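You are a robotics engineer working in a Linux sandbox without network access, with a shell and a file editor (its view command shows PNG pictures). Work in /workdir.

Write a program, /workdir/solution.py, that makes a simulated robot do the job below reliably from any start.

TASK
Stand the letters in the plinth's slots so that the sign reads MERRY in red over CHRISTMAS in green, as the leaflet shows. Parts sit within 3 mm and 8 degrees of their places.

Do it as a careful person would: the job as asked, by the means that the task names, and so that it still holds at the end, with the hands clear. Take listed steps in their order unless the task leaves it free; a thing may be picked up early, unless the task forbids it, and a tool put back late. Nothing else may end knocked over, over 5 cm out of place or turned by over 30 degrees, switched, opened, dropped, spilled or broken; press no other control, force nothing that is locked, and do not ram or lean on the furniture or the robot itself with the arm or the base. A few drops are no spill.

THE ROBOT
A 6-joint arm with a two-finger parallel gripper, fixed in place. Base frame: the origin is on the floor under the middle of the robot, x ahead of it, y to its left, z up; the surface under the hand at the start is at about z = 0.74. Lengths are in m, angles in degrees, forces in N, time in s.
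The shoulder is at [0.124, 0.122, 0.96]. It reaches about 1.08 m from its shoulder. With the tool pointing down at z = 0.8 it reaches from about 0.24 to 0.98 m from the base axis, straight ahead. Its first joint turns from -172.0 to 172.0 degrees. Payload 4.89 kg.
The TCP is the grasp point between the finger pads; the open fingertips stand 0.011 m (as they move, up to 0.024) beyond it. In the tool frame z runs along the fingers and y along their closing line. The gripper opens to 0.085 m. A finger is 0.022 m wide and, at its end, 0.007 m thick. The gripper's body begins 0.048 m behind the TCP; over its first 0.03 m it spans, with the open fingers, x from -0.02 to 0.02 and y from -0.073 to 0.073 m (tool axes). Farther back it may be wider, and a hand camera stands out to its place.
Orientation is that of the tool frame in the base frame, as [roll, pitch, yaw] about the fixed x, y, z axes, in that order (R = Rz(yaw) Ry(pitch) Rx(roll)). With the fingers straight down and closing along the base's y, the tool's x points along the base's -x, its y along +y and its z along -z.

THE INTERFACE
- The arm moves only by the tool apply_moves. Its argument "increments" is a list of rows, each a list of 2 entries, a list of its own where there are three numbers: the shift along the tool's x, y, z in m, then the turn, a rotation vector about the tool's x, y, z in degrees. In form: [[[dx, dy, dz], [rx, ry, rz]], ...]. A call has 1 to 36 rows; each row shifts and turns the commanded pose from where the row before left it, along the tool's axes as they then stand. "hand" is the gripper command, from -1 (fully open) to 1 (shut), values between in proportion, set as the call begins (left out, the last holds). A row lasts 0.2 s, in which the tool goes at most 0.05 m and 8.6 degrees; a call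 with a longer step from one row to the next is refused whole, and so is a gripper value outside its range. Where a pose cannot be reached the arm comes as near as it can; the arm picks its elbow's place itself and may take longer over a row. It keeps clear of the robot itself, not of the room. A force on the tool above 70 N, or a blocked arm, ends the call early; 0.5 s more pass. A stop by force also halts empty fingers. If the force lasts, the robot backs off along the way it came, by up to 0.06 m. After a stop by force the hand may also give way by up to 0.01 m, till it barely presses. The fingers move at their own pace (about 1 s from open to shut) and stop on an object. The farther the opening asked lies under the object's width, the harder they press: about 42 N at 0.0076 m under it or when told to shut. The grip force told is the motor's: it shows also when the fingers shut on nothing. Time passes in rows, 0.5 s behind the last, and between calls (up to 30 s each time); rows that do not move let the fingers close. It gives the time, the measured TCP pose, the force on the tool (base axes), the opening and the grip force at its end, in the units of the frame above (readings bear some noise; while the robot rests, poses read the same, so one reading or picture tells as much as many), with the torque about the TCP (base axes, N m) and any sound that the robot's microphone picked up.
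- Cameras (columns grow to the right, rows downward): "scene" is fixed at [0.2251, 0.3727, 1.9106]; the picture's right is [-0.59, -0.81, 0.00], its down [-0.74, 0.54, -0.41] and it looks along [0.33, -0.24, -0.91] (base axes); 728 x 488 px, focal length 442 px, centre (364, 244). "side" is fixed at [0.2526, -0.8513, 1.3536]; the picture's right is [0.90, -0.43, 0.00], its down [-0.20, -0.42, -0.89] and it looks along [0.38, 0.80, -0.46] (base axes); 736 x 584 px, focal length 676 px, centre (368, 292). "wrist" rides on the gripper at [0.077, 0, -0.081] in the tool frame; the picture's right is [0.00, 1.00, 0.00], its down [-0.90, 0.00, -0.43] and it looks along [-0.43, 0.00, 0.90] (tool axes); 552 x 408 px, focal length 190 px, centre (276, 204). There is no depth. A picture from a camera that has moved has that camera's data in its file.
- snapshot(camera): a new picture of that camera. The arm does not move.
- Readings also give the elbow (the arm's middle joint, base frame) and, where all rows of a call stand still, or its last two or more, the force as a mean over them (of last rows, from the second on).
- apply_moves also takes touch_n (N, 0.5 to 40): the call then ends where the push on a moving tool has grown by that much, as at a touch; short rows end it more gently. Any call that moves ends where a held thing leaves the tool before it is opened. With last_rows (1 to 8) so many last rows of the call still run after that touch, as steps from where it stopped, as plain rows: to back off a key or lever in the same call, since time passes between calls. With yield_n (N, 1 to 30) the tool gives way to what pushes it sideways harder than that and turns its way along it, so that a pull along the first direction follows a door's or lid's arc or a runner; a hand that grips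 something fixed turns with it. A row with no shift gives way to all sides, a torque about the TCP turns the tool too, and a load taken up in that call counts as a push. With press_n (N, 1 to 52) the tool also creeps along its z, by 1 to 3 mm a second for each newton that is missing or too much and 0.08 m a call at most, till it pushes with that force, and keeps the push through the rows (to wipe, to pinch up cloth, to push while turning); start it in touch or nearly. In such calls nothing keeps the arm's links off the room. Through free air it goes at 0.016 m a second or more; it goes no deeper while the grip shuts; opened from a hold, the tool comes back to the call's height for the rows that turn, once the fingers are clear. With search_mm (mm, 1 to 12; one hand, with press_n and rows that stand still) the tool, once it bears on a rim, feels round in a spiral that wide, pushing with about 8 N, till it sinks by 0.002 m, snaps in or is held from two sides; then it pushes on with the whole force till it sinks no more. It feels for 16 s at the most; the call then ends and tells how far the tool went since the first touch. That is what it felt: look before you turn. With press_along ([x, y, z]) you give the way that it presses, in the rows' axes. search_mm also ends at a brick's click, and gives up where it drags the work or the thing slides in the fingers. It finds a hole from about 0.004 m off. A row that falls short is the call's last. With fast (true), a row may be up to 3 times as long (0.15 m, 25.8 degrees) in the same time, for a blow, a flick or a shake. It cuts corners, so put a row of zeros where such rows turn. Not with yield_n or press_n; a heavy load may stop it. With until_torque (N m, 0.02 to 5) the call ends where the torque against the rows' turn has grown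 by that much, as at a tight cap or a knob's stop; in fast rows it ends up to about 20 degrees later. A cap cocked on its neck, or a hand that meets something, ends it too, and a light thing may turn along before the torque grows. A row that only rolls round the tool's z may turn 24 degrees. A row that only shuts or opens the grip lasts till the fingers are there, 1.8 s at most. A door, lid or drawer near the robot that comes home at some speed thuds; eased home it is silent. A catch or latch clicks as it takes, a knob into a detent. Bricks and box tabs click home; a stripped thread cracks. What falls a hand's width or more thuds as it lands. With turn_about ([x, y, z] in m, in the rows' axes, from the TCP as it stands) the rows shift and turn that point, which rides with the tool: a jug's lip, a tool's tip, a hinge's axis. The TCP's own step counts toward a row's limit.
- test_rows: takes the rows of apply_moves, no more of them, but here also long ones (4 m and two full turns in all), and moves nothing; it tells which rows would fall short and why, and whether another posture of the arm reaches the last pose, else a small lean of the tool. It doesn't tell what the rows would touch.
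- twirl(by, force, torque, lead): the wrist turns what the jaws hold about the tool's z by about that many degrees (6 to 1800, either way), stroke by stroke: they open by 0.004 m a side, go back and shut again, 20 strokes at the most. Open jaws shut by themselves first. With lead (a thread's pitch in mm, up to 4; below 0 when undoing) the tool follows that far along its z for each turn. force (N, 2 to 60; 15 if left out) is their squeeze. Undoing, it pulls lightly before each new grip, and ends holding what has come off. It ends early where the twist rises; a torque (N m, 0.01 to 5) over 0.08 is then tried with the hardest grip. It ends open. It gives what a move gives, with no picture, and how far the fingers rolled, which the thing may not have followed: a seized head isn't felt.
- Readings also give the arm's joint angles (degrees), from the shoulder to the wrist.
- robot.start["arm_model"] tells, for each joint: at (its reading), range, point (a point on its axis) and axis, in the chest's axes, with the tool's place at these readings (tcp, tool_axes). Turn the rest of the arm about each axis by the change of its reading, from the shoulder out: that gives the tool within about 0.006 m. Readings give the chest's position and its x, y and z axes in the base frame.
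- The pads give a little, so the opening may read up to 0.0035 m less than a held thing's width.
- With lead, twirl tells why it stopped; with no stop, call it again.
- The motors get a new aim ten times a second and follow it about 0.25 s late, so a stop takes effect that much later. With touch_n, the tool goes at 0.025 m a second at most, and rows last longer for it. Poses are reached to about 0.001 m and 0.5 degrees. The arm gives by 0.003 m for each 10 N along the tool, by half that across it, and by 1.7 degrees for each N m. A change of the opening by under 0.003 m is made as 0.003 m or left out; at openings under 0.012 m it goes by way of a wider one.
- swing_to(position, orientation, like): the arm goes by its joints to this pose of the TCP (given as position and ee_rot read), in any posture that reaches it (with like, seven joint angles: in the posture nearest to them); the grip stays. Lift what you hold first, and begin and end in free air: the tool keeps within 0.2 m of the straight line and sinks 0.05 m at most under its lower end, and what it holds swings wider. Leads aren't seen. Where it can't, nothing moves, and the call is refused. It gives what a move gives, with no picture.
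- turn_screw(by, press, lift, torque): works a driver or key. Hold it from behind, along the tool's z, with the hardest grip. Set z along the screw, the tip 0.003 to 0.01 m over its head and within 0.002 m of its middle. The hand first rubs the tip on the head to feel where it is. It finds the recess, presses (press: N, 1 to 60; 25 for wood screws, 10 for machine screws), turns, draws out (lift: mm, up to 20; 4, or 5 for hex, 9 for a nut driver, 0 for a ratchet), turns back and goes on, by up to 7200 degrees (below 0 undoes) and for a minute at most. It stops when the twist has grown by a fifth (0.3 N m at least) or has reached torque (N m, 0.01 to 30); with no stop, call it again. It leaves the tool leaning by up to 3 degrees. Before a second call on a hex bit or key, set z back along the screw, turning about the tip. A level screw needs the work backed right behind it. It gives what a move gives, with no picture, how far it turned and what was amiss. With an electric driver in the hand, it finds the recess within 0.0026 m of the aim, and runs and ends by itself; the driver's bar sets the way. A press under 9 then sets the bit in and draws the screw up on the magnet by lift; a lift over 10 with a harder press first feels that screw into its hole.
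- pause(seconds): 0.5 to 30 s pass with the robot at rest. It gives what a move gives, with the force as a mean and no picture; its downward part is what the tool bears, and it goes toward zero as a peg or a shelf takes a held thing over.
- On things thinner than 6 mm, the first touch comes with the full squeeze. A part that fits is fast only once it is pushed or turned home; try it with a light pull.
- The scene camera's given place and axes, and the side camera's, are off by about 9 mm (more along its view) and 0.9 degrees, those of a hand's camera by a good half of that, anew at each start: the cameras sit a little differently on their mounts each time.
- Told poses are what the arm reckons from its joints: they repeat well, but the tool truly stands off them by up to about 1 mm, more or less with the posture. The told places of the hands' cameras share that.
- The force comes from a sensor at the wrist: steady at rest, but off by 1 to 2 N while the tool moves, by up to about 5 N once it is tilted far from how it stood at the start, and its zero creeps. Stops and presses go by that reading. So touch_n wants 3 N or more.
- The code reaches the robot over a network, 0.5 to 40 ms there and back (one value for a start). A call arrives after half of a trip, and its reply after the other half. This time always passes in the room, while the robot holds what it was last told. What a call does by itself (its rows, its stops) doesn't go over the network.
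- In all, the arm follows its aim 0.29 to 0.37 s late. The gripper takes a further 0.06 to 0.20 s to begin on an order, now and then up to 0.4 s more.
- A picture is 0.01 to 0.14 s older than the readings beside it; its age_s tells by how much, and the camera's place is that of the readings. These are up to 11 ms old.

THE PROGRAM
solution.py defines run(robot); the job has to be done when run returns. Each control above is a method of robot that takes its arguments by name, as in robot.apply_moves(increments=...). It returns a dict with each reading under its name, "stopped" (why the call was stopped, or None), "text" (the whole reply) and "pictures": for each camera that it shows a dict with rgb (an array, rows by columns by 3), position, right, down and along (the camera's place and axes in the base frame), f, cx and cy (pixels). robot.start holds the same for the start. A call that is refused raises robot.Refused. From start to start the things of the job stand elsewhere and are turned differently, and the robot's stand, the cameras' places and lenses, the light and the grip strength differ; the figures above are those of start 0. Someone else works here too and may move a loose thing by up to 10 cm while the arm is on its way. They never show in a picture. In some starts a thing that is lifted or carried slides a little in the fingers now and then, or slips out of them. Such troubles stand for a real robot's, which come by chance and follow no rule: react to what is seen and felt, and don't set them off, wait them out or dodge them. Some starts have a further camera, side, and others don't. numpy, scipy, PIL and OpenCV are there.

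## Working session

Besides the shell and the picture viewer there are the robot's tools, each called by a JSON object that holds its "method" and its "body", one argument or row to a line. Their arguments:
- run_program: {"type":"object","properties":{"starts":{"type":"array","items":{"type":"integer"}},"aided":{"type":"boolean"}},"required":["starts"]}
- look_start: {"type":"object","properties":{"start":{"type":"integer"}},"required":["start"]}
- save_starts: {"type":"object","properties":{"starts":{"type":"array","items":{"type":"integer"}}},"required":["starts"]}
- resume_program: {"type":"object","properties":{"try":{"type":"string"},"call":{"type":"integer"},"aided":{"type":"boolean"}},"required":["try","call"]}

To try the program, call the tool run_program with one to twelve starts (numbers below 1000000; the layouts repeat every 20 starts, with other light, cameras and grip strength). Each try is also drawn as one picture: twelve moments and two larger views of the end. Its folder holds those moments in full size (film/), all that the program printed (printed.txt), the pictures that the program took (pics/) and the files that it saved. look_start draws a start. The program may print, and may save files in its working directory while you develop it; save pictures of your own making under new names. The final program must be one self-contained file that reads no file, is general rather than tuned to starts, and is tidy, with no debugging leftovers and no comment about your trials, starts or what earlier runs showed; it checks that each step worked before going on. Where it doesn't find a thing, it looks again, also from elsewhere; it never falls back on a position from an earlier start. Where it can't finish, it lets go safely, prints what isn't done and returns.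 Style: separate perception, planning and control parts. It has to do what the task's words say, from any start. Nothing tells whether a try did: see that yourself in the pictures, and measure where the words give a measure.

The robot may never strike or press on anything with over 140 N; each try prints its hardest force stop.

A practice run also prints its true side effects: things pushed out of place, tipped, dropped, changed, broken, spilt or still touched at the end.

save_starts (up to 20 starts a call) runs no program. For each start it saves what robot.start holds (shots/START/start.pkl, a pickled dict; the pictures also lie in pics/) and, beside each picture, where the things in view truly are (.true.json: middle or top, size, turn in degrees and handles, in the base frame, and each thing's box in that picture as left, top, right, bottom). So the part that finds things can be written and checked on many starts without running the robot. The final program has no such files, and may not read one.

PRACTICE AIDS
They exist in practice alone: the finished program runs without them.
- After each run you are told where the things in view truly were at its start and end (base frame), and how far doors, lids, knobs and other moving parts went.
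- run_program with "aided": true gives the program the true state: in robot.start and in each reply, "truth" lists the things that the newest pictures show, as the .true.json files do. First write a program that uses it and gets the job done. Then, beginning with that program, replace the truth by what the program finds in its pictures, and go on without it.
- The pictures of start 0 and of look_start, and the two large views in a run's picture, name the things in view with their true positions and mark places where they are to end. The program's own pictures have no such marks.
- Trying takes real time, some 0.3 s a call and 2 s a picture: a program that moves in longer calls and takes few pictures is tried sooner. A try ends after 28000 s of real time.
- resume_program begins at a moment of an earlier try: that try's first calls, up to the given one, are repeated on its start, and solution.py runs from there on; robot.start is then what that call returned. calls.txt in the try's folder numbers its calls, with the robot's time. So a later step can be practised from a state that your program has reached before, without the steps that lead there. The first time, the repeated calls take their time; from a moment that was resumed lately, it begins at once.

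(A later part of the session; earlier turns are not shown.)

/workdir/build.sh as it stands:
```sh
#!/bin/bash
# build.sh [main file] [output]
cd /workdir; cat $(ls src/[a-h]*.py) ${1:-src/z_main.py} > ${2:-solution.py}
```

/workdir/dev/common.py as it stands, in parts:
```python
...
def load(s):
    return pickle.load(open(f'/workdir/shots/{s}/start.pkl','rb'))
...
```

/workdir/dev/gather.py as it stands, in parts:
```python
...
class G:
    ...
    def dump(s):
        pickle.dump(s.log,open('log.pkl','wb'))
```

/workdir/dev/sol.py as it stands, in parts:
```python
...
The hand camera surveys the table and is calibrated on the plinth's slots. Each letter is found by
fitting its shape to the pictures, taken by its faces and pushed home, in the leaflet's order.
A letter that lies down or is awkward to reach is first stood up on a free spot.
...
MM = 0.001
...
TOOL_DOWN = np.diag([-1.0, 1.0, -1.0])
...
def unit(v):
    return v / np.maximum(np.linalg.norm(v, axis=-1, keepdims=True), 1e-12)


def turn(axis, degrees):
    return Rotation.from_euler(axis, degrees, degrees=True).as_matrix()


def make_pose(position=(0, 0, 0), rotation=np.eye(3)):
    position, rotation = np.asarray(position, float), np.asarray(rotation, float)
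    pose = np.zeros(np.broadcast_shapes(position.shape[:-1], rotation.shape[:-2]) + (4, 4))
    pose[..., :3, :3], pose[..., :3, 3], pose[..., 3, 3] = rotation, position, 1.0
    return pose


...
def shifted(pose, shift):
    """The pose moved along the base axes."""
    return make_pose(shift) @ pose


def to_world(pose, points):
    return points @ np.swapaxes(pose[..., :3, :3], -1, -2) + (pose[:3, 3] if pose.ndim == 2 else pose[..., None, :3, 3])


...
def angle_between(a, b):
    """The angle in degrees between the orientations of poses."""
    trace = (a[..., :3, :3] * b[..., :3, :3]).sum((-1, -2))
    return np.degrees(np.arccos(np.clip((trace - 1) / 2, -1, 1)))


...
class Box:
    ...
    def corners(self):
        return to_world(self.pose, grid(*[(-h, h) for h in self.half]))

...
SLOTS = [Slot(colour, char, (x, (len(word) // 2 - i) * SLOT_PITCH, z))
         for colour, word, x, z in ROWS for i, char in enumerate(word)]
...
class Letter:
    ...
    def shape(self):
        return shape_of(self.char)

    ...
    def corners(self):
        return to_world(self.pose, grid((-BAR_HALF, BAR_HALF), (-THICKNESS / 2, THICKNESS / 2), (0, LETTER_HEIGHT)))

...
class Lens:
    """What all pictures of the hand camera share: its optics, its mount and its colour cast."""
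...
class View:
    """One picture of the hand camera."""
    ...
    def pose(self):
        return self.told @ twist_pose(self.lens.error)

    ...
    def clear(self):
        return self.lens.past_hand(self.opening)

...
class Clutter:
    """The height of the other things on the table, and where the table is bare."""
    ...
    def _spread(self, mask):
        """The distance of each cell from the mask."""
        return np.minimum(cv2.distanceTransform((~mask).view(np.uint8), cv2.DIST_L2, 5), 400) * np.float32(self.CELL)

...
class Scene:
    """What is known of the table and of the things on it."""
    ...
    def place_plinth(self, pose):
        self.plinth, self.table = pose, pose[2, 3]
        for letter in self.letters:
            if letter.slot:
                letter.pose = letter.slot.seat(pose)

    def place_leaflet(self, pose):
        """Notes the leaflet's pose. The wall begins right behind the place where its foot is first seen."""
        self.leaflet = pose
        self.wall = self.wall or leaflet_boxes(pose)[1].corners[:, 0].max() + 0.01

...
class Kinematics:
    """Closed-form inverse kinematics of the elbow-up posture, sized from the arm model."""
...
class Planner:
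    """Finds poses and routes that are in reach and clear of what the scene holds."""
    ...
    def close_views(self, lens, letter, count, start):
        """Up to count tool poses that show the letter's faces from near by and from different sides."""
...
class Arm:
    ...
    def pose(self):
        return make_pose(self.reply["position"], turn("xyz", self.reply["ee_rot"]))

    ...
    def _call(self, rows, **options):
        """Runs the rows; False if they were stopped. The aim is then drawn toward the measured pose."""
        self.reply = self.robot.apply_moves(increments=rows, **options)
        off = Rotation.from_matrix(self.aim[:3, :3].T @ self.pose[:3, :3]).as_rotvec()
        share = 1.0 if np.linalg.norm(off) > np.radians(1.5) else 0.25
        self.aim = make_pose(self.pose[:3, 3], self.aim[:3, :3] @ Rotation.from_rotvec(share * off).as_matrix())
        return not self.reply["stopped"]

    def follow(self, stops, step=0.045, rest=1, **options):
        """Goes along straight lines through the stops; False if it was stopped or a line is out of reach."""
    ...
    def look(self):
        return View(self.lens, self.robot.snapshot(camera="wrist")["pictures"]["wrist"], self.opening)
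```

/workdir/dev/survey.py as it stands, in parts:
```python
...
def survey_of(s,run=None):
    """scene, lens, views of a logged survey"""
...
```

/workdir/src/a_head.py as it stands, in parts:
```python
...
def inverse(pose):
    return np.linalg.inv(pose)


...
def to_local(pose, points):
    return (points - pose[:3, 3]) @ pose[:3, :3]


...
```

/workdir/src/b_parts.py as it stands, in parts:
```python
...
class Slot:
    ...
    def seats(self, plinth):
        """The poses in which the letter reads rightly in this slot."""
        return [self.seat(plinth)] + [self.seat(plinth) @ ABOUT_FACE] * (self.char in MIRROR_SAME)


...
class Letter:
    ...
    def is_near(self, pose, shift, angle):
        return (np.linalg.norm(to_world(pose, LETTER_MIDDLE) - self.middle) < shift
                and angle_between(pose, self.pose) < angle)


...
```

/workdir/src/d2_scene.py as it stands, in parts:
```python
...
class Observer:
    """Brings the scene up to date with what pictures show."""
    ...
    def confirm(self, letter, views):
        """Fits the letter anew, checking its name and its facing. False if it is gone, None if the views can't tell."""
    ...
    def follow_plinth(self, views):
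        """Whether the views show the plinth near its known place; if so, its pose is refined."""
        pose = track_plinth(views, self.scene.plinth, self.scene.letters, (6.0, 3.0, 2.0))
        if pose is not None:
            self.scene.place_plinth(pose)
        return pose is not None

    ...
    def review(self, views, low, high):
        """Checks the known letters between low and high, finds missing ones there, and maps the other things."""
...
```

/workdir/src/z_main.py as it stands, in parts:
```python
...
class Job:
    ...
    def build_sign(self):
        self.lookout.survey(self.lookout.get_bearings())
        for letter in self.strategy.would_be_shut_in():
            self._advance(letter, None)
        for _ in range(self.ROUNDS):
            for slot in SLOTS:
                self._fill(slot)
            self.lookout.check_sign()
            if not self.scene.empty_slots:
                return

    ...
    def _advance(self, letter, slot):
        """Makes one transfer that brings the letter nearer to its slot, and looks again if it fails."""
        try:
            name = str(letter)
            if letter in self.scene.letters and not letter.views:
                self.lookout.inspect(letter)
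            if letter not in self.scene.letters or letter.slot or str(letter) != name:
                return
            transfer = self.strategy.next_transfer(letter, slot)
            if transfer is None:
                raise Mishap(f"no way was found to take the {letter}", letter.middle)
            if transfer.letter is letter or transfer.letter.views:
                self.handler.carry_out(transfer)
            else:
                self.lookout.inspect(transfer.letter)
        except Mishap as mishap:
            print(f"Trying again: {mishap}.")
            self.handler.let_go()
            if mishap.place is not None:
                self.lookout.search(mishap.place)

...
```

```bash
cd /workdir; cat > dev/debug_tail.py <<'E'


import pickle, sys, time, traceback, copy
LOG=[]; _run=run; _Job=Job; STATE={}
def _who(n=2):
    f=sys._getframe(n); out=[]
    while f and len(out)<7:
        out.append(f.f_code.co_name); f=f.f_back
    return out
def _snap():
    j=STATE.get('job')
    if not j: return {}
    sc,h=j.scene,j.handler
    return dict(plinth=sc.plinth,leaflet=sc.leaflet,error=j.arm.lens.error,tint=j.arm.lens.table_tint,opening=j.arm.opening,letters=[(l.colour,l.char,l.pose,SLOTS.index(l.slot) if l.slot else None) for l in sc.letters],
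        held=h.letter and (h.letter.colour,h.letter.char,h.grasp.pose,h.grasp.width,h.seen))
class Proxy:
    def __init__(s,r): s.r=r; s.start=r.start; s.Refused=r.Refused; s.n=0
    def __getattr__(s,name):
        def call(**kw):
            s.n+=1; who=_who(); rep=getattr(s.r,name)(**kw)
            LOG.append(dict(n=s.n,name=name,who=who,kw=kw,rep={k:v for k,v in rep.items() if k!='pictures'},state=_snap() if name=='snapshot' else None,cpu=time.process_time()))
            if rep.get('stopped') and '_lower' not in who: print(f'  [{s.n}] STOP',who[2:4],str(rep['stopped'])[:90])
            return rep
        return call
class Job(_Job):
    def __init__(s,r):
        super().__init__(r); STATE['job']=s; STATE['r']=r
def _wrap(cls,name,after):
    f=getattr(cls,name)
    def g(self,*a,**k):
        r=f(self,*a,**k); after(self,r,*a); return r
    g.__name__='w'; setattr(cls,name,g)
NOTE=[]
def _pre(cls,name,before):
    f=getattr(cls,name)
    def g(self,*a,**k):
        before(self,*a)
        try: return f(self,*a,**k)
        finally:
            print(' '.join(NOTE)); NOTE.clear()
    setattr(cls,name,g)
def _lean(t): return np.degrees(np.arccos(np.clip(-t[2,2],-1,1)))
_pre(Handler,'carry_out',lambda s,t:NOTE.append(f"[{STATE['r'].n}] {t.letter}>{'slot' if t.slot else 'table'} {'F' if t.grasp.by_faces else 'E%d'%(t.grasp.width/MM)}{_lean(t.take.tool):.0f}"))
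_wrap(Handler,'_lower',lambda s,r,*a:NOTE.append(f'L{r[0]/MM:.1f}/{r[1][0][2]:.0f}N'))
def _ih(s,r,letter,held,view):
    if r is None: NOTE.append('h-'); return
    d=np.linalg.norm(to_world(r[1],letter.shape.skin)-to_world(held,letter.shape.skin),axis=1).max()
    NOTE.append(f'h{r[0]:.2f}:{d/MM:.1f}')
_wrap(Observer,'in_hand',_ih)
_wrap(Observer,'review',lambda s,r,*a:print(f"  [{STATE['r'].n}] review: missing",[c[0]+ch for c,ch in s.scene.missing]))
def _cs(s,r):
    if s.scene.empty_slots: print('  check: empty',[str(x) for x in s.scene.empty_slots])
_wrap(Lookout,'check_sign',_cs)
def run(robot):
    p=Proxy(robot)
    try: _run(p)
    except Exception: traceback.print_exc(file=sys.stdout)
    finally:
        j=STATE['job']
        pickle.dump(dict(log=LOG,start={k:v for k,v in robot.start.items() if k!='pictures'}),open('log.pkl','wb'))
        print('calls',p.n,'cpu',round(time.process_time()),'t',j.arm.reply.get('time_s'))
E
cat > dbg.sh <<'E'
#!/bin/bash
cd /workdir; ./build.sh src/z_main.py dev/sol.py; cat dev/sol.py dev/debug_tail.py > solution.py; python3 -c "import ast;ast.parse(open('/workdir/solution.py').read())"; python3 -m pyflakes dev/sol.py 2>/dev/null
E
chmod +x dbg.sh; ./dbg.sh; cd dev; export OMP_NUM_THREADS=1 OPENBLAS_NUM_THREADS=1; cat > t10.py <<'E'
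from survey import *
for s in map(int,sys.argv[1:]):
    sc,lens,V,st=survey_of(s); t=time.time(); O=Observer(sc); x,y=sc.plinth[:2,3]
    low,high=np.array([x-0.42,y-0.65]),np.array([sc.wall,y+0.72]); O.review(V,low,high); print(s,len(sc.letters),sc.missing,time.time()-t,len(sc.heaps)); t=time.time()
    P=Planner(Kinematics(st),sc)
    for L in sc.letters:
        t=time.time(); cv=P.close_views(lens,L,2,make_pose((0.55,0.1,0.95),TOOL_DOWN)); t1=time.time(); p0=L.pose; r=O.confirm(L,V)
        print(L,r,L.is_near(p0,0.5*MM,1),[ (round(np.linalg.norm((c@lens.mount)[:3,3]-L.middle),2), round(unit((c@lens.mount)[:3,3]-L.middle)@L.pose[:3,1],2)) for c in cv],round(t1-t,1),round(time.time()-t1,1))
E
python3 t10.py 0
```

```text
0 16 [] 16.109282970428467 24403
red R True True [(np.float64(0.17), np.float64(-0.83)), (np.float64(0.17), np.float64(0.57))] 0.0 0.1
red M True True [(np.float64(0.17), np.float64(0.83)), (np.float64(0.17), np.float64(-0.52))] 0.0 0.1
red O True True [(np.float64(0.17), np.float64(0.86)), (np.float64(0.17), np.float64(-0.78))] 0.0 0.1
red Y True True [(np.float64(0.17), np.float64(-0.86)), (np.float64(0.17), np.float64(0.78))] 0.0 0.1
red E True True [(np.float64(0.17), np.float64(-0.84)), (np.float64(0.17), np.float64(0.86))] 0.0 0.1
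red R True True [(np.float64(0.17), np.float64(0.83)), (np.float64(0.17), np.float64(-0.84))] 0.0 0.1
green R True True [(np.float64(0.15), np.float64(0.76)), (np.float64(0.17), np.float64(0.48))] 0.0 0.1
green S True True [(np.float64(0.16), np.float64(-0.8)), (np.float64(0.18), np.float64(0.65))] 0.0 0.1
green A True True [(np.float64(0.18), np.float64(-0.85)), (np.float64(0.17), np.float64(0.78))] 0.0 0.1
green M True True [(np.float64(0.18), np.float64(0.96)), (np.float64(0.17), np.float64(0.64))] 0.0 0.1
green N True True [(np.float64(0.17), np.float64(-0.85)), (np.float64(0.17), np.float64(0.84))] 0.0 0.1
green I True True [(np.float64(0.18), np.float64(0.94)), (np.float64(0.17), np.float64(0.72))] 0.0 0.1
green S True True [(np.float64(0.18), np.float64(-0.85)), (np.float64(0.17), np.float64(0.83))] 0.0 0.1
green C True True [(np.float64(0.18), np.float64(-0.86)), (np.float64(0.17), np.float64(0.8))] 0.0 0.1
green T True True [(np.float64(0.17), np.float64(-0.84)), (np.float64(0.18), np.float64(0.85))] 0.0 0.1
green H True True [(np.float64(0.16), np.float64(-0.76)), (np.float64(0.17), np.float64(0.84))] 0.0 0.1
```

{"method": "run_program", "body": {
  "starts": [14,0],
  "aided": true
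}}

```text
start 14: the program ran to its end; ended at 3708 s after 2277 calls; force stops 0; side effects: none; picture: runs/008_start14/film.png
truly, at the start (base frame, m): red letter m middle [0.733, 0.271, 0.776], turned 171.0 degrees; red letter e middle [0.846, -0.265, 0.776], turned -159.0 degrees; red letter r middle [0.467, -0.164, 0.776], turned 107.0 degrees; red letter r middle [0.584, -0.256, 0.782], turned -90.0 degrees; red letter y middle [0.644, -0.256, 0.782], turned -90.0 degrees; green letter c middle [0.441, 0.217, 0.776], turned -105.0 degrees; green letter h middle [0.504, 0.291, 0.776], turned -40.0 degrees; green letter r middle [0.745, 0.003, 0.776], turned -98.0 degrees; green letter i middle [0.46, -0.261, 0.776], turned 108.0 degrees; green letter s middle [0.41, 0.446, 0.776], turned 78.0 degrees; green letter t middle [0.462, 0.55, 0.776], turned -180.0 degrees; green letter m middle [0.454, 0.365, 0.776], turned -105.0 degrees; green letter a middle [0.785, -0.141, 0.776], turned -97.0 degrees; green letter s middle [0.796, 0.439, 0.776], turned -123.0 degrees; red letter o middle [0.704, -0.184, 0.782], turned -90.0 degrees; dark letter holder middle [0.614, -0.22, 0.75], turned -90.0 degrees
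truly, at the end (base frame, m): red letter m middle [0.674, 0.202, 0.844], turned -90.0 degrees; red letter e middle [0.674, 0.156, 0.844], turned -90.0 degrees; red letter r middle [0.674, 0.064, 0.844], turned -90.0 degrees; red letter r middle [0.674, 0.11, 0.844], turned -90.0 degrees; red letter y middle [0.674, 0.018, 0.844], turned 90.0 degrees; green letter c middle [0.598, 0.294, 0.788], turned -90.0 degrees; green letter h middle [0.598, 0.248, 0.788], turned 90.0 degrees; green letter r middle [0.598, 0.202, 0.788], turned -90.0 degrees; green letter i middle [0.598, 0.156, 0.788], turned 91.0 degrees; green letter s middle [0.598, -0.074, 0.788], turned -90.0 degrees; green letter t middle [0.598, 0.064, 0.788], turned 90.0 degrees; green letter m middle [0.598, 0.019, 0.788], turned -90.0 degrees; green letter a middle [0.598, -0.028, 0.788], turned -90.0 degrees; green letter s middle [0.598, 0.11, 0.788], turned -90.0 degrees; stepped sign plinth middle [0.634, 0.11, 0.781], turned -90.0 degrees; green letter n middle [0.542, 0.424, 0.782], turned -90.0 degrees
n H did not go into its slot.
  [1311] review: missing []
h0.87:25.1 L-13.6/0N [1315] green H>table E3245 h0.93:4.7 h0.85:2.0 L2.3/1N
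[1336] green H>slot F0 h0.87:2.7 h0.95:0.9 h0.90:1.2 L12.5/0N L15.1/0N L13.5/1N L15.0/0N L15.1/1N L15.3/1N
Trying again: the green H did not go into its slot.
  [1404] review: missing []
h0.85:1.0 L1.2/1N [1408] green H>slot F0 h0.87:1.5 h0.95:1.0 h0.93:0.8 L0.4/1N
[1436] green R>slot F0 h0.94:1.1 h0.89:1.1 h0.91:1.2 L-0.2/1N
[1465] green I>slot F0 h0.92:2.9 h- h- L0.3/1N
[1495] green S>slot F0 h0.96:1.4 h- h0.91:0.5 L0.8/1N
[1524] green T>slot F0 h0.97:2.4 h- h0.90:0.1 L10.9/-1N L14.2/1N L14.1/1N L14.3/0N L14.0/1N L14.1/1N
Trying again: the green T did not go into its slot.
  [1592] review: missing []
h0.98:1.2 L0.2/1N [1596] green T>slot F0 h0.97:2.9 h- h0.89:0.2 L10.6/0N L13.6/1N L10.9/0N L13.7/1N L11.3/0N L13.5/1N
Trying again: the green T did not go into its slot.
  [1673] review: missing []
h0.98:0.4 L-0.5/0N [1677] green T>slot F0 h0.97:2.0 h- h0.90:0.1 L11.2/0N L3.3/-0N
[1713] green M>slot F0 h0.98:2.7 h0.88:0.4 h0.93:0.9 L0.0/1N
[1741] green A>slot F0 h0.94:4.1 h0.87:1.2 h0.94:0.6 L13.7/1N L12.8/0N L14.6/1N L14.8/1N L15.1/2N L14.1/1N
Trying again: the green A did not go into its slot.
  [1816] review: missing []
h0.97:1.0 L0.8/0N [1820] green A>slot F0 h0.96:2.7 h- h0.91:0.7 L10.9/0N L12.1/1N L13.9/1N L13.9/1N L14.0/1N L13.8/1N
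Trying again: the green A did not go into its slot.
  [1887] review: missing []
h0.97:1.2 L0.6/1N [1891] green A>slot F0 h0.98:2.5 h0.86:3.0 h0.93:0.6 L11.1/-1N L14.0/0N L14.1/0N L14.2/1N L13.9/1N L14.2/2N
Trying again: the green A did not go into its slot.
  [1968] review: missing []
h0.96:2.7 L0.4/1N [1972] green A>slot F0 h0.97:4.1 h0.89:1.8 h0.93:0.9 L13.6/1N L15.5/1N L13.5/1N L6.3/0N
[2008] green A>slot F6 h0.93:0.4 h0.86:11.1 h0.94:0.4 L5.6/1N
Trying again: the green A is not where it was.
  [2055] review: missing []
[2059] green A>slot F7 h0.93:1.6 h0.75:6.4 h0.89:1.1 L14.1/1N L14.2/2N L16.3/1N L13.7/0N L16.4/1N L16.2/0N
Trying again: the green A did not go into its slot.
  [2130] review: missing []
h0.92:1.3 L2.6/1N [2134] green A>slot F0 h0.96:5.0 h0.91:1.5 h0.94:0.5 L13.8/0N L12.3/1N L14.7/1N L13.6/1N L14.8/0N L14.5/1N
Trying again: the green A did not go into its slot.
  [2202] review: missing []
h0.97:1.1 L0.9/0N [2206] green A>slot F0 h0.97:3.0 h- h0.90:0.6 L-0.6/1N
[2228] green S>slot F0 h0.89:0.8 h- h0.85:0.5 L-0.7/1N
The sign reads MERRY CHRISTMAS.
calls 2277 cpu 111 t 3707.9

start 0: the program ran to its end; ended at 1821 s after 1098 calls; force stops 0; side effects: none; picture: runs/008_start0/film.png
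truly, at the start (base frame, m): red letter m middle [0.812, 0.368, 0.776], turned 91.0 degrees; red letter e middle [0.584, -0.234, 0.782], turned -90.0 degrees; red letter r middle [0.457, -0.261, 0.776], turned 95.0 degrees; red letter r middle [0.838, -0.375, 0.776], turned -144.0 degrees; red letter y middle [0.644, -0.306, 0.782], turned -90.0 degrees; green letter c middle [0.495, 0.193, 0.776], turned -157.0 degrees; green letter h middle [0.36, 0.218, 0.776], turned -91.0 degrees; green letter r middle [0.845, -0.214, 0.776], turned 132.0 degrees; green letter i middle [0.527, -0.136, 0.746], turned 53.0 degrees; green letter s middle [0.506, 0.097, 0.776], turned -20.0 degrees; green letter t middle [0.402, 0.377, 0.776], turned 62.0 degrees; green letter m middle [0.676, 0.524, 0.75], turned 176.0 degrees; green letter a middle [0.79, -0.251, 0.776], turned -31.0 degrees; green letter s middle [0.809, 0.44, 0.776], turned -18.0 degrees; stepped sign plinth middle [0.634, 0.06, 0.781], turned -90.0 degrees; red letter o middle [0.704, -0.234, 0.782], turned -90.0 degrees
truly, at the end (base frame, m): red letter m middle [0.54, 0.222, 0.86], turned -94.0 degrees; red letter e middle [0.537, 0.175, 0.858], turned -94.0 degrees; red letter r middle [0.531, 0.084, 0.853], turned -94.0 degrees; red letter r middle [0.534, 0.13, 0.855], turned -94.0 degrees; red letter y middle [0.528, 0.038, 0.85], turned 86.0 degrees; green letter c middle [0.471, 0.321, 0.809], turned -94.0 degrees; green letter h middle [0.468, 0.276, 0.807], turned 86.0 degrees; green letter r middle [0.465, 0.23, 0.804], turned -94.0 degrees; green letter i middle [0.462, 0.184, 0.802], turned -94.0 degrees; green letter s middle [0.445, -0.045, 0.789], turned -94.0 degrees; green letter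 t middle [0.455, 0.092, 0.797], turned 86.0 degrees; green letter m middle [0.452, 0.047, 0.794], turned -94.0 degrees; green letter a middle [0.449, 0.001, 0.792], turned 86.0 degrees; green letter s middle [0.458, 0.138, 0.799], turned -94.0 degrees; stepped sign plinth middle [0.494, 0.136, 0.792], turned -94.0 degrees; green letter n middle [0.523, 0.369, 0.782], turned -89.0 degrees
  [73] review: missing []
[77] red M>slot F0 h0.94:3.1 h0.98:2.2 h0.98:1.8 L-0.2/1N
[104] red E>slot F0 h0.92:6.9 h0.93:13.5 h0.90:1.6 L0.4/0N
[133] red R>slot F0 h0.97:1.2 h- h0.92:2.0 L-0.9/2N
[160] red R>slot F0 h0.97:1.8 h- h0.92:2.0 L-1.6/1N
[186] red Y>slot F0 h0.96:0.1 h- h- L12.0/-1N L14.8/0N L0.8/1N
[224] green C>slot F0 h0.94:3.8 h0.96:3.6 h0.96:2.9 L11.1/1N L13.2/0N L13.3/1N L4.6/1N
[271] green C>slot F8 h0.95:3.8 h0.96:2.4 h0.96:1.7 L-1.4/1N
[300] green H>slot F0 h0.89:3.3 h0.95:3.5 h0.92:1.4 L10.2/-0N L13.4/0N L3.7/-0N
[341] green R>slot F15 h0.95:3.2 h0.92:1.9 h0.94:1.0 L12.8/0N L12.9/1N L12.7/0N L13.3/0N L13.4/1N L13.3/0N
Trying again: the green R did not go into its slot.
  [422] review: missing []
h0.95:1.5 L-1.7/-0N [426] green R>slot F0 h0.97:2.0 h- h0.93:1.5 L4.6/1N
[459] green I>table E845 h0.80:2.0 h0.85:1.6 L1.2/0N
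[482] green I>slot F0 h0.90:5.2 h- h0.87:1.0 L4.3/0N
[512] green S>slot F0 h0.94:4.8 h0.91:2.1 h0.93:0.9 L-1.3/1N
[538] green T>slot F0 h0.96:0.6 h- h0.83:0.5 L11.2/-0N L12.3/1N L13.8/0N L13.8/1N L13.9/0N L14.0/0N
Trying again: the green T did not go into its slot.
  [611] review: missing []
h0.96:1.4 L-0.3/1N [615] green T>slot F0 h0.96:0.9 h- h0.82:0.3 L3.7/-1N
[648] green M>table E3821 h0.84:3.9 h0.96:5.9 L1.9/1N
[669] green M>slot F0 h0.86:35.3 h0.89:0.4 h0.86:0.6 L15.9/0N L14.6/0N L12.5/1N L15.0/1N L13.7/2N L12.6/1N
Trying again: the green M did not go into its slot.
  [741] review: missing []
Trying again: the green M is not where it was.
  [765] review: missing []
h0.86:0.9 L-12.2/-0N [769] green M>slot F46 h0.95:4.2 h0.93:0.8 h0.86:0.7 L10.9/0N L13.8/1N L14.0/0N L14.7/1N L14.8/1N L14.6/0N
Trying again: the green M did not go into its slot.
  [845] review: missing []
h0.97:1.3 L0.5/0N [849] green M>slot F0 h0.96:3.6 h0.88:2.8 h0.96:2.3 L7.9/-0N
[879] green A>slot F0 h0.95:3.3 h- h0.93:1.2 L6.2/-1N
[910] green S>slot F0 h0.96:4.6 h-
Trying again: the plinth is not where it was.
  [954] review: missing []
h0.97:3.6 L-2.1/0N [958] green S>slot F0 h0.96:3.9 h- h0.89:0.9 L1.4/-0N
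  check: empty ['green I']
[1009] green I>slot F0 h0.91:2.2
Trying again: the plinth is not where it was.
  [1058] review: missing []
Trying again: the green I is not where it was.
Stopped: the plinth was not found again.
Not in place: red E, red R, red R, red Y, green I
calls 1098 cpu 76 t 1820.8
```

View /workdir/runs/008_start0/film.png

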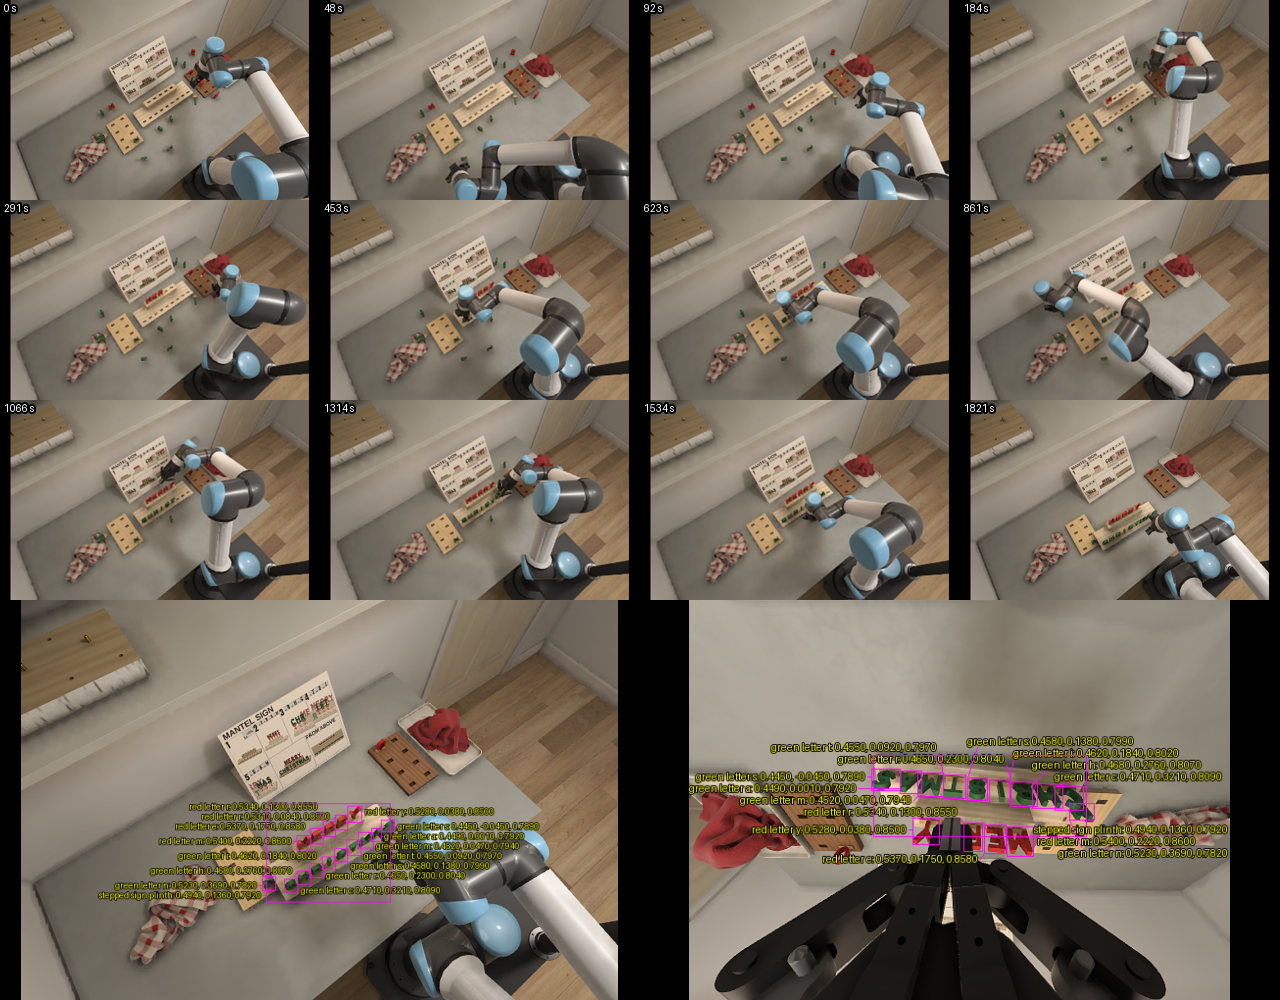

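```bash
cd /workdir/dev; export OMP_NUM_THREADS=1 OPENBLAS_NUM_THREADS=1
cat > runlog.py <<'E'
from common import *
import sys,time,os
import sol as S
from sol import *
class Run:
    def __init__(s,name):
        s.dir=sorted(glob.glob(f'/workdir/runs/{name}*'))[-1] if not os.path.isdir(f'/workdir/runs/{name}') else f'/workdir/runs/{name}'
        d=pickle.load(open(s.dir+'/log.pkl','rb')); s.log={e['n']:e for e in d['log']}; s.start=d['start']
        s.lens=Lens(s.pic(0),make_pose(s.start['position'],turn('xyz',s.start['ee_rot'])))
        last=[e for e in d['log'] if e['state']][-1]['state']; s.lens.error=last['error']; s.lens.table_tint=last['tint']; s.lens.calibrated=True
    def pic(s,n):
        p=json.load(open(f'{s.dir}/pics/{n:03d}_wrist.json')); p['rgb']=np.ascontiguousarray(cv2.imread(f'{s.dir}/pics/{n:03d}_wrist.png')[...,::-1]); return p
    def view(s,n): return View(s.lens,s.pic(n),s.log[n]['state']['opening'])
    def shots(s,who=None,a=0,b=10**6): return [n for n,e in s.log.items() if e['state'] and a<=n<=b and (who is None or who in e['who'])]
    def scene(s,n):
        st=s.log[n]['state']; sc=Scene(); sc.letters=[Letter(c,ch,p,None if k is None else SLOTS[k]) for c,ch,p,k in st['letters']]
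        if st['plinth'] is not None: sc.plinth=st['plinth']; sc.table=sc.plinth[2,3]
        if st['leaflet'] is not None: sc.place_leaflet(st['leaflet'])
        return sc
    def truth(s,n,name=None):
        t=s.log[n]['rep'].get('truth') or []
        t=t['things'] if isinstance(t,dict) else t
        return [x for x in t if name is None or name in x['name']]
    def tool(s,n):
        while 'position' not in s.log[n]['rep']: n-=1
        r=s.log[n]['rep']; return make_pose(r['position'],turn('xyz',r['ee_rot']))
    def show(s,a,b):
        for n in range(a,b+1):
            e=s.log[n]; r=e['rep']; w='<'.join(x for x in e['who'][:5] if x not in('_call','g','w','look'))
            if e['name']=='snapshot': print(n,'pic',w)
            else: print(n,w,len(e['kw'].get('increments',[])),np.round(r['position'],4),np.round(r['ee_rot']),'F',np.round(r['ft_force'],1),'M',np.round(r['moment'],3),r['gripper_width'],(r['stopped'] or '')[:60])
E
cat > t11.py <<'E'
from runlog import *
R=Run('008_start0'); print(R.truth(R.shots()[5])[:2])
last=None
for n in R.shots():
    t=R.truth(n,'plinth')
    if t and (last is None or np.abs(np.array(t[0]['centre'])-last).max()>0.0007):
        last=np.array(t[0]['centre']); print(n,R.log[n]['who'][1:4],t[0]['centre'],t[0]['yaw'],t[0].get('tilt'))
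R.show(186,223)
E
python3 t11.py
```

```text
[{'name': 'red letter m', 'centre': [0.812, 0.368, 0.776], 'size': [0.04, 0.013, 0.073], 'yaw': 91.0, 'tilt': 0, 'foot_top_z': [0.74, 0.813]}, {'name': 'red letter e', 'centre': [0.584, -0.234, 0.782], 'size': [0.04, 0.013, 0.073], 'yaw': -90.0, 'tilt': 0, 'foot_top_z': [0.746, 0.819]}]
3 ['_visit', 'get_bearings', 'build_sign'] [0.634, 0.06, 0.781] -90.0 0
1023 ['_hover', '_insert', 'carry_out'] [0.63, 0.065, 0.842] -94.0 17
1025 ['_put_down', 'let_go', '_advance'] [0.459, 0.136, 0.792] -88.0 8
1036 ['_visit', '_views_of', 'search'] [0.494, 0.136, 0.792] -94.0 3
186 pic _visit<inspect<_advance<_fill
187 set_opening<_take<carry_out 2 [ 0.7225 -0.2659  0.8646] [-180.   45.  -60.] F [-0.4  1.2 -3.3] M [ 0.14  0.08 -0.05] 0.0301 
188 follow<go<_take<carry_out 35 [ 0.6434 -0.2995  0.8498] [-180.    0.   90.] F [-0.3 -0.2 -0.1] M [ 0.01 -0.01  0.01] 0.0301 
189 pic _take<carry_out<_advance
190 follow<_take<carry_out 8 [ 0.6436 -0.2997  0.8074] [-180.    0.   89.] F [ 0.   0.5 -0.4] M [-0.08 -0.01  0.02] 0.0301 
191 follow<settle<_take<carry_out 2 [ 0.6431 -0.3005  0.8075] [-180.    0.   89.] F [-0.1  0.8 -0.6] M [-0.13 -0.03  0.01] 0.0301 
192 follow<settle<_take<carry_out 2 [ 0.6435 -0.2997  0.8076] [-180.    0.   89.] F [-0.4  0.8  0.1] M [-0.14 -0.06  0.01] 0.0301 
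193 follow<settle<_take<carry_out 2 [ 0.6444 -0.3003  0.8075] [-180.    0.   89.] F [-0.2  0.8  0. ] M [-0.14 -0.01 -0.01] 0.0301 
194 follow<settle<_take<carry_out 2 [ 0.643  -0.3004  0.8087] [-180.    0.   89.] F [-0.2  0.2 -0.4] M [-0.05 -0.03  0.  ] 0.0301 
195 set_opening<_take<carry_out 2 [ 0.643  -0.3005  0.8087] [180.  -0.  89.] F [ 0.6  0.  -0.4] M [0.   0.09 0.  ] 0.012 
196 set_opening<_take<carry_out 1 [ 0.643  -0.3005  0.8087] [180.  -0.  89.] F [ 0.5  0.1 -0.7] M [-0.01  0.09  0.  ] 0.012 
197 pic _take<carry_out<_advance
198 follow<_take<carry_out 5 [ 0.6428 -0.3006  0.8385] [180.  -0.  89.] F [-0.3  0.5 -0.8] M [-0.09 -0.05 -0.03] 0.012 
199 follow<go<_carry<_hover 24 [ 0.6739 -0.0372  0.9539] [180.   0. -90.] F [-0.5  0.2 -0.8] M [-0.05 -0.08  0.  ] 0.012 
200 pic _hover<_insert<carry_out
201 follow<go<_carry<_hover 13 [ 0.6729 -0.0384  0.9003] [-180.   -0.  -90.] F [-0.5  0.1 -0.4] M [-0.03 -0.09  0.01] 0.012 
202 pic _hover<_insert<carry_out
203 follow<settle<_insert<carry_out 2 [ 0.6728 -0.0384  0.9002] [-180.   -0.  -90.] F [-0.5  0.2 -0.6] M [-0.05 -0.09  0.01] 0.012 
204 follow<settle<_insert<carry_out 2 [ 0.6743 -0.0381  0.899 ] [-180.   -0.  -90.] F [-0.4  0.7 -0.5] M [-0.09 -0.05  0.  ] 0.012 
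205 follow<settle<_insert<carry_out 2 [ 0.6737 -0.0375  0.9001] [180.   0. -90.] F [ 0.5  0.5 -0.4] M [-0.09  0.08  0.  ] 0.012 
206 follow<settle<_insert<carry_out 2 [ 0.6728 -0.0384  0.8999] [180.   0. -90.] F [-0.1  0.6 -0.7] M [-0.1  -0.01  0.01] 0.012 
207 follow<_lower<_insert 23 [ 0.674  -0.0387  0.8818] [-180.   -0.  -90.] F [ 1.9 -0.4 -1.9] M [-0.15 -0.21 -0.04] 0.012 stopped in row 12: the force on the tool changed by as much 
208 follow<_insert<carry_out 2 [ 0.673  -0.0381  0.8873] [180.   0. -90.] F [-0.2  0.5 -0.7] M [-0.06 -0.03 -0.02] 0.012 
209 follow<settle<_insert<carry_out 2 [ 0.671  -0.0377  0.8862] [180.   0. -90.] F [ 0.3  0.  -0.1] M [-0.01  0.04  0.01] 0.012 
210 follow<settle<_insert<carry_out 2 [ 0.6709 -0.0376  0.8872] [180.   0. -90.] F [ 0.2  0.  -0.4] M [-0.02  0.03 -0.03] 0.012 
211 follow<settle<_insert<carry_out 2 [ 0.6709 -0.0376  0.8872] [180.   0. -90.] F [ 0.6 -0.2 -0.3] M [ 0.01  0.08 -0.04] 0.012 
212 follow<settle<_insert<carry_out 2 [ 0.6709 -0.0377  0.8862] [180.   0. -90.] F [ 0.   0.2 -0.5] M [-0.04 -0.01 -0.01] 0.012 
213 follow<_lower<_insert 16 [ 0.6707 -0.0377  0.8846] [180.   0. -90.] F [ 0.3  0.1 -0.4] M [-0.02  0.04  0.  ] 0.012 stopped in row 4: the force on the tool changed by as much a
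214 follow<_insert<carry_out 2 [ 0.6709 -0.0376  0.8898] [180.   0. -90.] F [ 0.2  0.  -0.9] M [ 0.    0.03 -0.03] 0.012 
215 follow<settle<_insert<carry_out 2 [ 0.6733 -0.0381  0.8896] [180.   0. -90.] F [ 0.1  0.3 -0.9] M [-0.06  0.03 -0.02] 0.012 
216 follow<_lower<_insert 17 [ 0.6742 -0.0389  0.8706] [180.   0. -90.] F [ 1.  -0.3  0.3] M [-0.1   0.05  0.  ] 0.012 stopped in row 12: the force on the tool changed by as much 
217 follow<_release<_insert<carry_out 2 [ 0.6742 -0.0386  0.8707] [-180.   -0.  -90.] F [ 0.8 -3.2  0.5] M [-0.16  0.02 -0.01] 0.012 
218 set_opening<_release<_insert<carry_out 2 [ 0.674  -0.0384  0.8705] [180.   0. -90.] F [ 0.2 -0.1 -0.1] M [0.01 0.01 0.02] 0.0304 
219 follow<_release<_insert<carry_out 5 [ 0.6738 -0.0382  0.9128] [180.   0. -90.] F [-0.3  0.  -1.2] M [-0.01 -0.02 -0.02] 0.0304 
220 set_opening<_visit<inspect<_advance 2 [ 0.6738 -0.0382  0.9128] [180.   0. -90.] F [ 0.1  0.4 -0.9] M [-0.07  0.02 -0.01] 0.0 
221 follow<go<_visit<inspect 10 [0.5751 0.1934 0.8645] [180.  45. -90.] F [ 0.5  1.8 -4. ] M [ 0.19 -0.02 -0.04] 0.0 
222 pic _visit<inspect<_advance<_fill
223 follow<go<_visit<inspect 26 [0.5339 0.2722 0.8641] [-180.   45.  150.] F [0.3 1.7 0.1] M [-0.17  0.07 -0.13] 0.0 
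```

```bash
cd /workdir/dev; export OMP_NUM_THREADS=1 OPENBLAS_NUM_THREADS=1
cat > t11.py <<'E'
from runlog import *
def tl(R,n,c,ch,near):
    t=R.truth(n,f'{c} letter {ch.lower()}'); t=[x for x in t if np.linalg.norm(np.array(x['centre'])-near)<0.04]
    return t[0] if t else None
for name in sys.argv[1:]:
  R=Run(name); out=''
  for n in R.shots():
    e=R.log[n]; h=e['state']['held']
    if not h: continue
    c,ch,g,w,seen=h; tool=R.tool(n); P=tool@inverse(g); mid=to_world(P,np.array([0,0,0.0365])); t=tl(R,n,c,ch,mid)
    if e['who'][1]=='_take': print(out); out=f'{n} {c[0]}{ch} w{w*1000:.0f}'
    if t is None: out+=' | none'; continue
    d=(np.array(t['centre'])-mid)@tool[:3,:3]*1000; loc=to_local(tool,np.array(t['centre']))*1000
    out+=f" | in tool {loc.round(1)} tilt {t['tilt']} err {d[0]:.1f},{d[2]:.1f} bel.tilt {np.degrees(np.arccos(P[2,2])):.0f}"
  print(out)
E
python3 t11.py 008_start0 | cut -c1-230
```

```text
88 rM w12 | in tool [ 7.  -0.4 18.9] tilt 1 err 1.0,0.1 bel.tilt 0 | in tool [ 4.9  0.8 19.6] tilt 0 err -1.1,0.8 bel.tilt 0 | in tool [ 5.2  0.1 19.9] tilt 2 err -0.5,0.0 bel.tilt 0
115 rE w12 | in tool [ 6.6 -0.5 26.2] tilt 0 err 0.6,0.4 bel.tilt 0 | in tool [ 6.2  1.  26.6] tilt 7 err -0.7,-1.9 bel.tilt 0 | in tool [ 6.3  0.6 26.8] tilt 7 err 2.0,-5.7 bel.tilt 0
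142 rR w12 | in tool [-0.8 -0.1 25.2] tilt 0 err -0.8,-0.6 bel.tilt 0 | in tool [ 0.   0.1 25.8] tilt 1 err 0.0,0.0 bel.tilt 0 | in tool [-0.3  0.5 26.3] tilt 1 err -0.3,0.5 bel.tilt 0
171 rR w12 | in tool [ 0.7 -0.2 26. ] tilt 0 err 0.7,0.2 bel.tilt 0 | in tool [-0.8  0.  25.3] tilt 0 err -0.8,-0.5 bel.tilt 0 | in tool [-1.7 -0.1 25.8] tilt 0 err -1.7,0.0 bel.tilt 0
197 rY w12 | in tool [-5.6  0.  25.7] tilt 1 err 0.4,-0.1 bel.tilt 0 | in tool [-7.2  0.8 26.9] tilt 1 err -1.2,1.1 bel.tilt 0 | in tool [-7.5 -0.  26.3] tilt 0 err -1.5,0.5 bel.tilt 0
235 gC w12 | in tool [ 6.   1.3 27. ] tilt 1 err -0.0,1.2 bel.tilt 0 | in tool [ 5.4  1.2 26.2] tilt 0 err -0.6,0.4 bel.tilt 0 | in tool [ 5.1  0.3 26.1] tilt 4 err -0.2,-0.9 bel.tilt 0
282 gC w12 | in tool [ 6.7  1.3 25.3] tilt 7 err 0.7,-0.5 bel.tilt 8 | in tool [ 5.7  0.6 25. ] tilt 1 err -0.3,-0.8 bel.tilt 0 | in tool [ 6.3  0.7 25.5] tilt 2 err 0.4,-1.6 bel.tilt 0
307 gH w12 | in tool [ 0.2 -0.5 19.7] tilt 0 err 0.2,0.9 bel.tilt 0 | in tool [-1.5  0.2 19.7] tilt 0 err -1.5,0.9 bel.tilt 0 | in tool [-1.6  0.9 19.2] tilt 4 err -0.6,-0.2 bel.tilt 0
352 gR w12 | in tool [-3.1  0.9 32.3] tilt 0 err -0.9,-0.2 bel.tilt 0 | in tool [-4.5  0.8 31.8] tilt 1 err -2.3,-0.7 bel.tilt 0 | in tool [-4.9  0.3 31.6] tilt 2 err -2.3,-1.9 bel.tilt 0 | in tool [-3.2  0.4 32. ] tilt 2 err -0.6
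437 gR w12 | in tool [ 0.4  0.4 32.5] tilt 0 err 0.4,-0.3 bel.tilt 0 | in tool [-1.1  0.4 33.1] tilt 1 err -1.1,0.3 bel.tilt 0 | in tool [-0.7  0.4 32.3] tilt 1 err -0.7,-0.5 bel.tilt 0
467 gI w8 | in tool [ 9.   0.5 22.5] tilt 90 err 0.3,1.3 bel.tilt 90 | in tool [ 9.6  0.7 24.6] tilt 1 err 0.9,3.3 bel.tilt 0
493 gI w12 | in tool [ 0.6 -0.6 19.6] tilt 0 err 0.6,0.8 bel.tilt 0 | in tool [-0.5  0.6 19.4] tilt 5 err -1.8,-1.1 bel.tilt 0 | in tool [-0.6  0.8 19. ] tilt 5 err -1.9,-1.5 bel.tilt 0
520 gS w12 | in tool [ 0.4 -1.2 32.7] tilt 0 err 0.4,-0.1 bel.tilt 0 | in tool [ 0.2  0.9 33. ] tilt 6 err -0.1,-1.8 bel.tilt 0 | in tool [ 0.1 -0.  32.9] tilt 3 err -0.3,-2.6 bel.tilt 0
545 gT w12 | in tool [-5.4  0.2 32.7] tilt 0 err 0.6,-0.1 bel.tilt 0 | in tool [-6.9 -0.1 32. ] tilt 0 err -0.9,-0.8 bel.tilt 0 | in tool [-7.4  0.1 32.5] tilt 0 err -1.4,-0.3 bel.tilt 0 | in tool [-5.1  0.9 32.3] tilt 0 err 0.9,-
626 gT w12 | in tool [-6.6  1.3 33.6] tilt 0 err -0.6,0.8 bel.tilt 0 | in tool [-7.4  0.6 33.1] tilt 0 err -1.4,0.3 bel.tilt 0 | in tool [-7.4  0.9 32.7] tilt 0 err -1.4,-0.1 bel.tilt 0
656 gM w38 | in tool [-11.5   0.1  23.1] tilt 84 err -1.6,0.6 bel.tilt 81 | in tool [-11.4   0.2  25.3] tilt 3 err -1.4,2.9 bel.tilt 0
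677 gM w12 | in tool [ 0.9  0.2 31.9] tilt 0 err 0.9,-0.9 bel.tilt 0 | in tool [-0.1  0.8 31.5] tilt 37 err 8.5,-15.6 bel.tilt 0 | in tool [ 0.1  0.7 32.2] tilt 37 err 8.8,-14.9 bel.tilt 0 | in tool [ 1.1  0.2 33.2] tilt 37 err 9.
780 gM w12 | in tool [ 6.   0.4 22. ] tilt 91 err 0.6,0.8 bel.tilt 91 | in tool [ 4.6  0.7 23.1] tilt 3 err 0.4,0.2 bel.tilt 0 | in tool [ 4.   0.5 22.6] tilt 3 err -0.2,-0.2 bel.tilt 0 | in tool [ 5.5  1.1 22.3] tilt 3 err 1.3,-0
856 gM w12 | in tool [ 0.3  0.4 33.7] tilt 1 err 0.3,0.9 bel.tilt 0 | in tool [-0.4  0.5 32.7] tilt 0 err -0.4,-0.1 bel.tilt 0 | in tool [-0.2  0.7 32.5] tilt 2 err -0.1,-2.2 bel.tilt 0
890 gA w12 | in tool [-0.4  1.5 18.4] tilt 1 err -0.4,-0.4 bel.tilt 0 | in tool [-1.  -0.2 19.4] tilt 0 err -1.0,0.6 bel.tilt 0 | in tool [-1.8  0.3 19.2] tilt 0 err -1.8,0.4 bel.tilt 0
921 gS w12 | in tool [-0.5 -0.4 25.3] tilt 0 err -0.5,-0.5 bel.tilt 0 | in tool [-0.6 -0.2 24.7] tilt 6 err -0.3,-2.3 bel.tilt 0 | in tool [-0.6  0.4 24.5] tilt 6 err -0.3,-2.5 bel.tilt 0 | in tool [-0.5 -0.3 24.8] tilt 6 err -0.2
969 gS w12 | in tool [ 0.2  0.3 24.5] tilt 0 err 0.2,-1.3 bel.tilt 0 | in tool [-0.5  0.1 25. ] tilt 0 err -0.5,-0.8 bel.tilt 0 | in tool [ 0.1  0.3 24.5] tilt 0 err 0.1,-1.3 bel.tilt 0
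1020 gI w12 | in tool [ 6.1  0.1 32.2] tilt 0 err 0.1,-0.6 bel.tilt 0 | in tool [ 3.1  1.  36.5] tilt 13 err -2.9,3.7 bel.tilt 1 | in tool [ 8.2  0.8 38.4] tilt 2 err 2.2,5.6 bel.tilt 2
```

```bash
cd /workdir/dev; export OMP_NUM_THREADS=1 OPENBLAS_NUM_THREADS=1
cat > mkresume.py <<'E'
"""mkresume.py RUN PIC_CALL body.py -> solution.py; body defines experiment(robot, job)"""
from runlog import *
import base64,zlib
name,n,body=sys.argv[1],int(sys.argv[2]),sys.argv[3]
R=Run(name); st=R.log[n]['state']; p=R.pic(0); p['rgb']=p['rgb'][::1,::1]*0+100
start={k:v for k,v in R.start.items() if k!='truth'}; start['pictures']={'wrist':p}
extra=[e.get('clutter') for m,e in R.log.items() if m<=n and e.get('clutter')]
blob=base64.b64encode(zlib.compress(pickle.dumps((start,st,extra[-1] if extra else None)))).decode()
open('/workdir/solution.py','w').write(open('/workdir/dev/sol.py').read()+open('/workdir/dev/debug_tail.py').read()+f'''
import base64,zlib
np.set_printoptions(precision=2,suppress=True,linewidth=200)
def _run(p):
    start,st,extra=pickle.loads(zlib.decompress(base64.b64decode("{blob}")))
    now=p.start; p.start=start; job=Job(p); arm,sc=job.arm,job.scene
    arm.reply=now; arm.aim=arm.pose; arm.lens.error=st['error']; arm.lens.table_tint=st['tint']; arm.lens.calibrated=True
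    sc.letters=[Letter(c,ch,q,None if k is None else SLOTS[k]) for c,ch,q,k in st['letters']]; sc.place_plinth(st['plinth']); sc.place_leaflet(st['leaflet'])
    if extra:
        corners,height,bare,sc.heaps=extra; c=sc.clutter=Clutter(corners[0],corners[1],sc.table); c.height,c.bare=height,bare
        c._fields=[c._spread(c.height>below+1e-4) for below in np.r_[0,c.LEVELS[:-1]]]
    experiment(p,job,st)
'''+open(body).read())
E
cat > x1.py <<'E'
def experiment(robot,job,st):
    arm,sc=job.arm,job.scene; obs=job.handler.observer
    c,ch,g,w,_=st['held']; slot=SLOTS[4]
    seat=min(slot.seats(sc.plinth),key=lambda s:angle_between(s@g,arm.pose)); rel=inverse(sc.plinth)@seat
    def err(t): return ((arm.pose[:3,3]-t[:3,3])*1000)
    def rerr(t): return Rotation.from_matrix(arm.pose[:3,:3]@t[:3,:3].T).as_rotvec(degrees=True)
    def still(n=2,**k): arm._call([arm.STILL]*n,**k)
    for method in ('touch20','yield2','search'):
      for off in ((0,0),(1.3,0),(0,-1.3),(-2.5,0),(0,3.0)):
        arm.follow([shifted(sc.plinth@rel@g,(0.02*np.sin(len(LOG)),0.02*np.cos(len(LOG)),0.085))])
        arm.follow([shifted(sc.plinth@rel@g,(0,0,0.03))]); p0=sc.plinth; obs.follow_plinth([arm.look()]); moved=(sc.plinth-p0)[:2,3]*1000
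        t=sc.plinth@rel@g; a=shifted(t,(off[0]*MM,off[1]*MM,0))
        arm.follow([shifted(a,(0,0,0.022))],step=0.002); e1=err(a)[:2]
        arm.follow([shifted(a,(0,0,0.017))],step=0.002); e2=err(a)[:2]; r2=rerr(a); f0=arm.load[0]
        d=(-arm.aim[2,:3]).tolist(); t0=arm.reply['time_s']
        rows=[[(np.array(d)*0.002).tolist(),[0,0,0]]]*11
        if method=='touch20': arm._call(rows,touch_n=20)
        elif method=='yield2': arm._call(rows,touch_n=15,yield_n=2)
        else: arm._call([arm.STILL]*3,press_n=12,search_mm=4,press_along=d)
        print(method,off,'plinth moved',moved,'e',e1,e2,'r',r2,'->',err(t),rerr(t),'F',arm.load[0]-f0,f"{arm.reply['time_s']-t0:.0f}s",(arm.reply['stopped'] or '')[:40])
        if method=='search' and off[1]: print(arm.reply['text'][:260].replace('\n',' '))
        for k in range(3):
            if arm.follow([shifted(arm.aim,(0,0,t[2,3]+0.025-arm.aim[2,3]))],step=0.003,touch_n=6): break
            print('   lift stopped',err(t),arm.load[0]-f0); still(3,yield_n=1)
E
python3 mkresume.py 008_start0 202 x1.py
```

```text
(no output)
```

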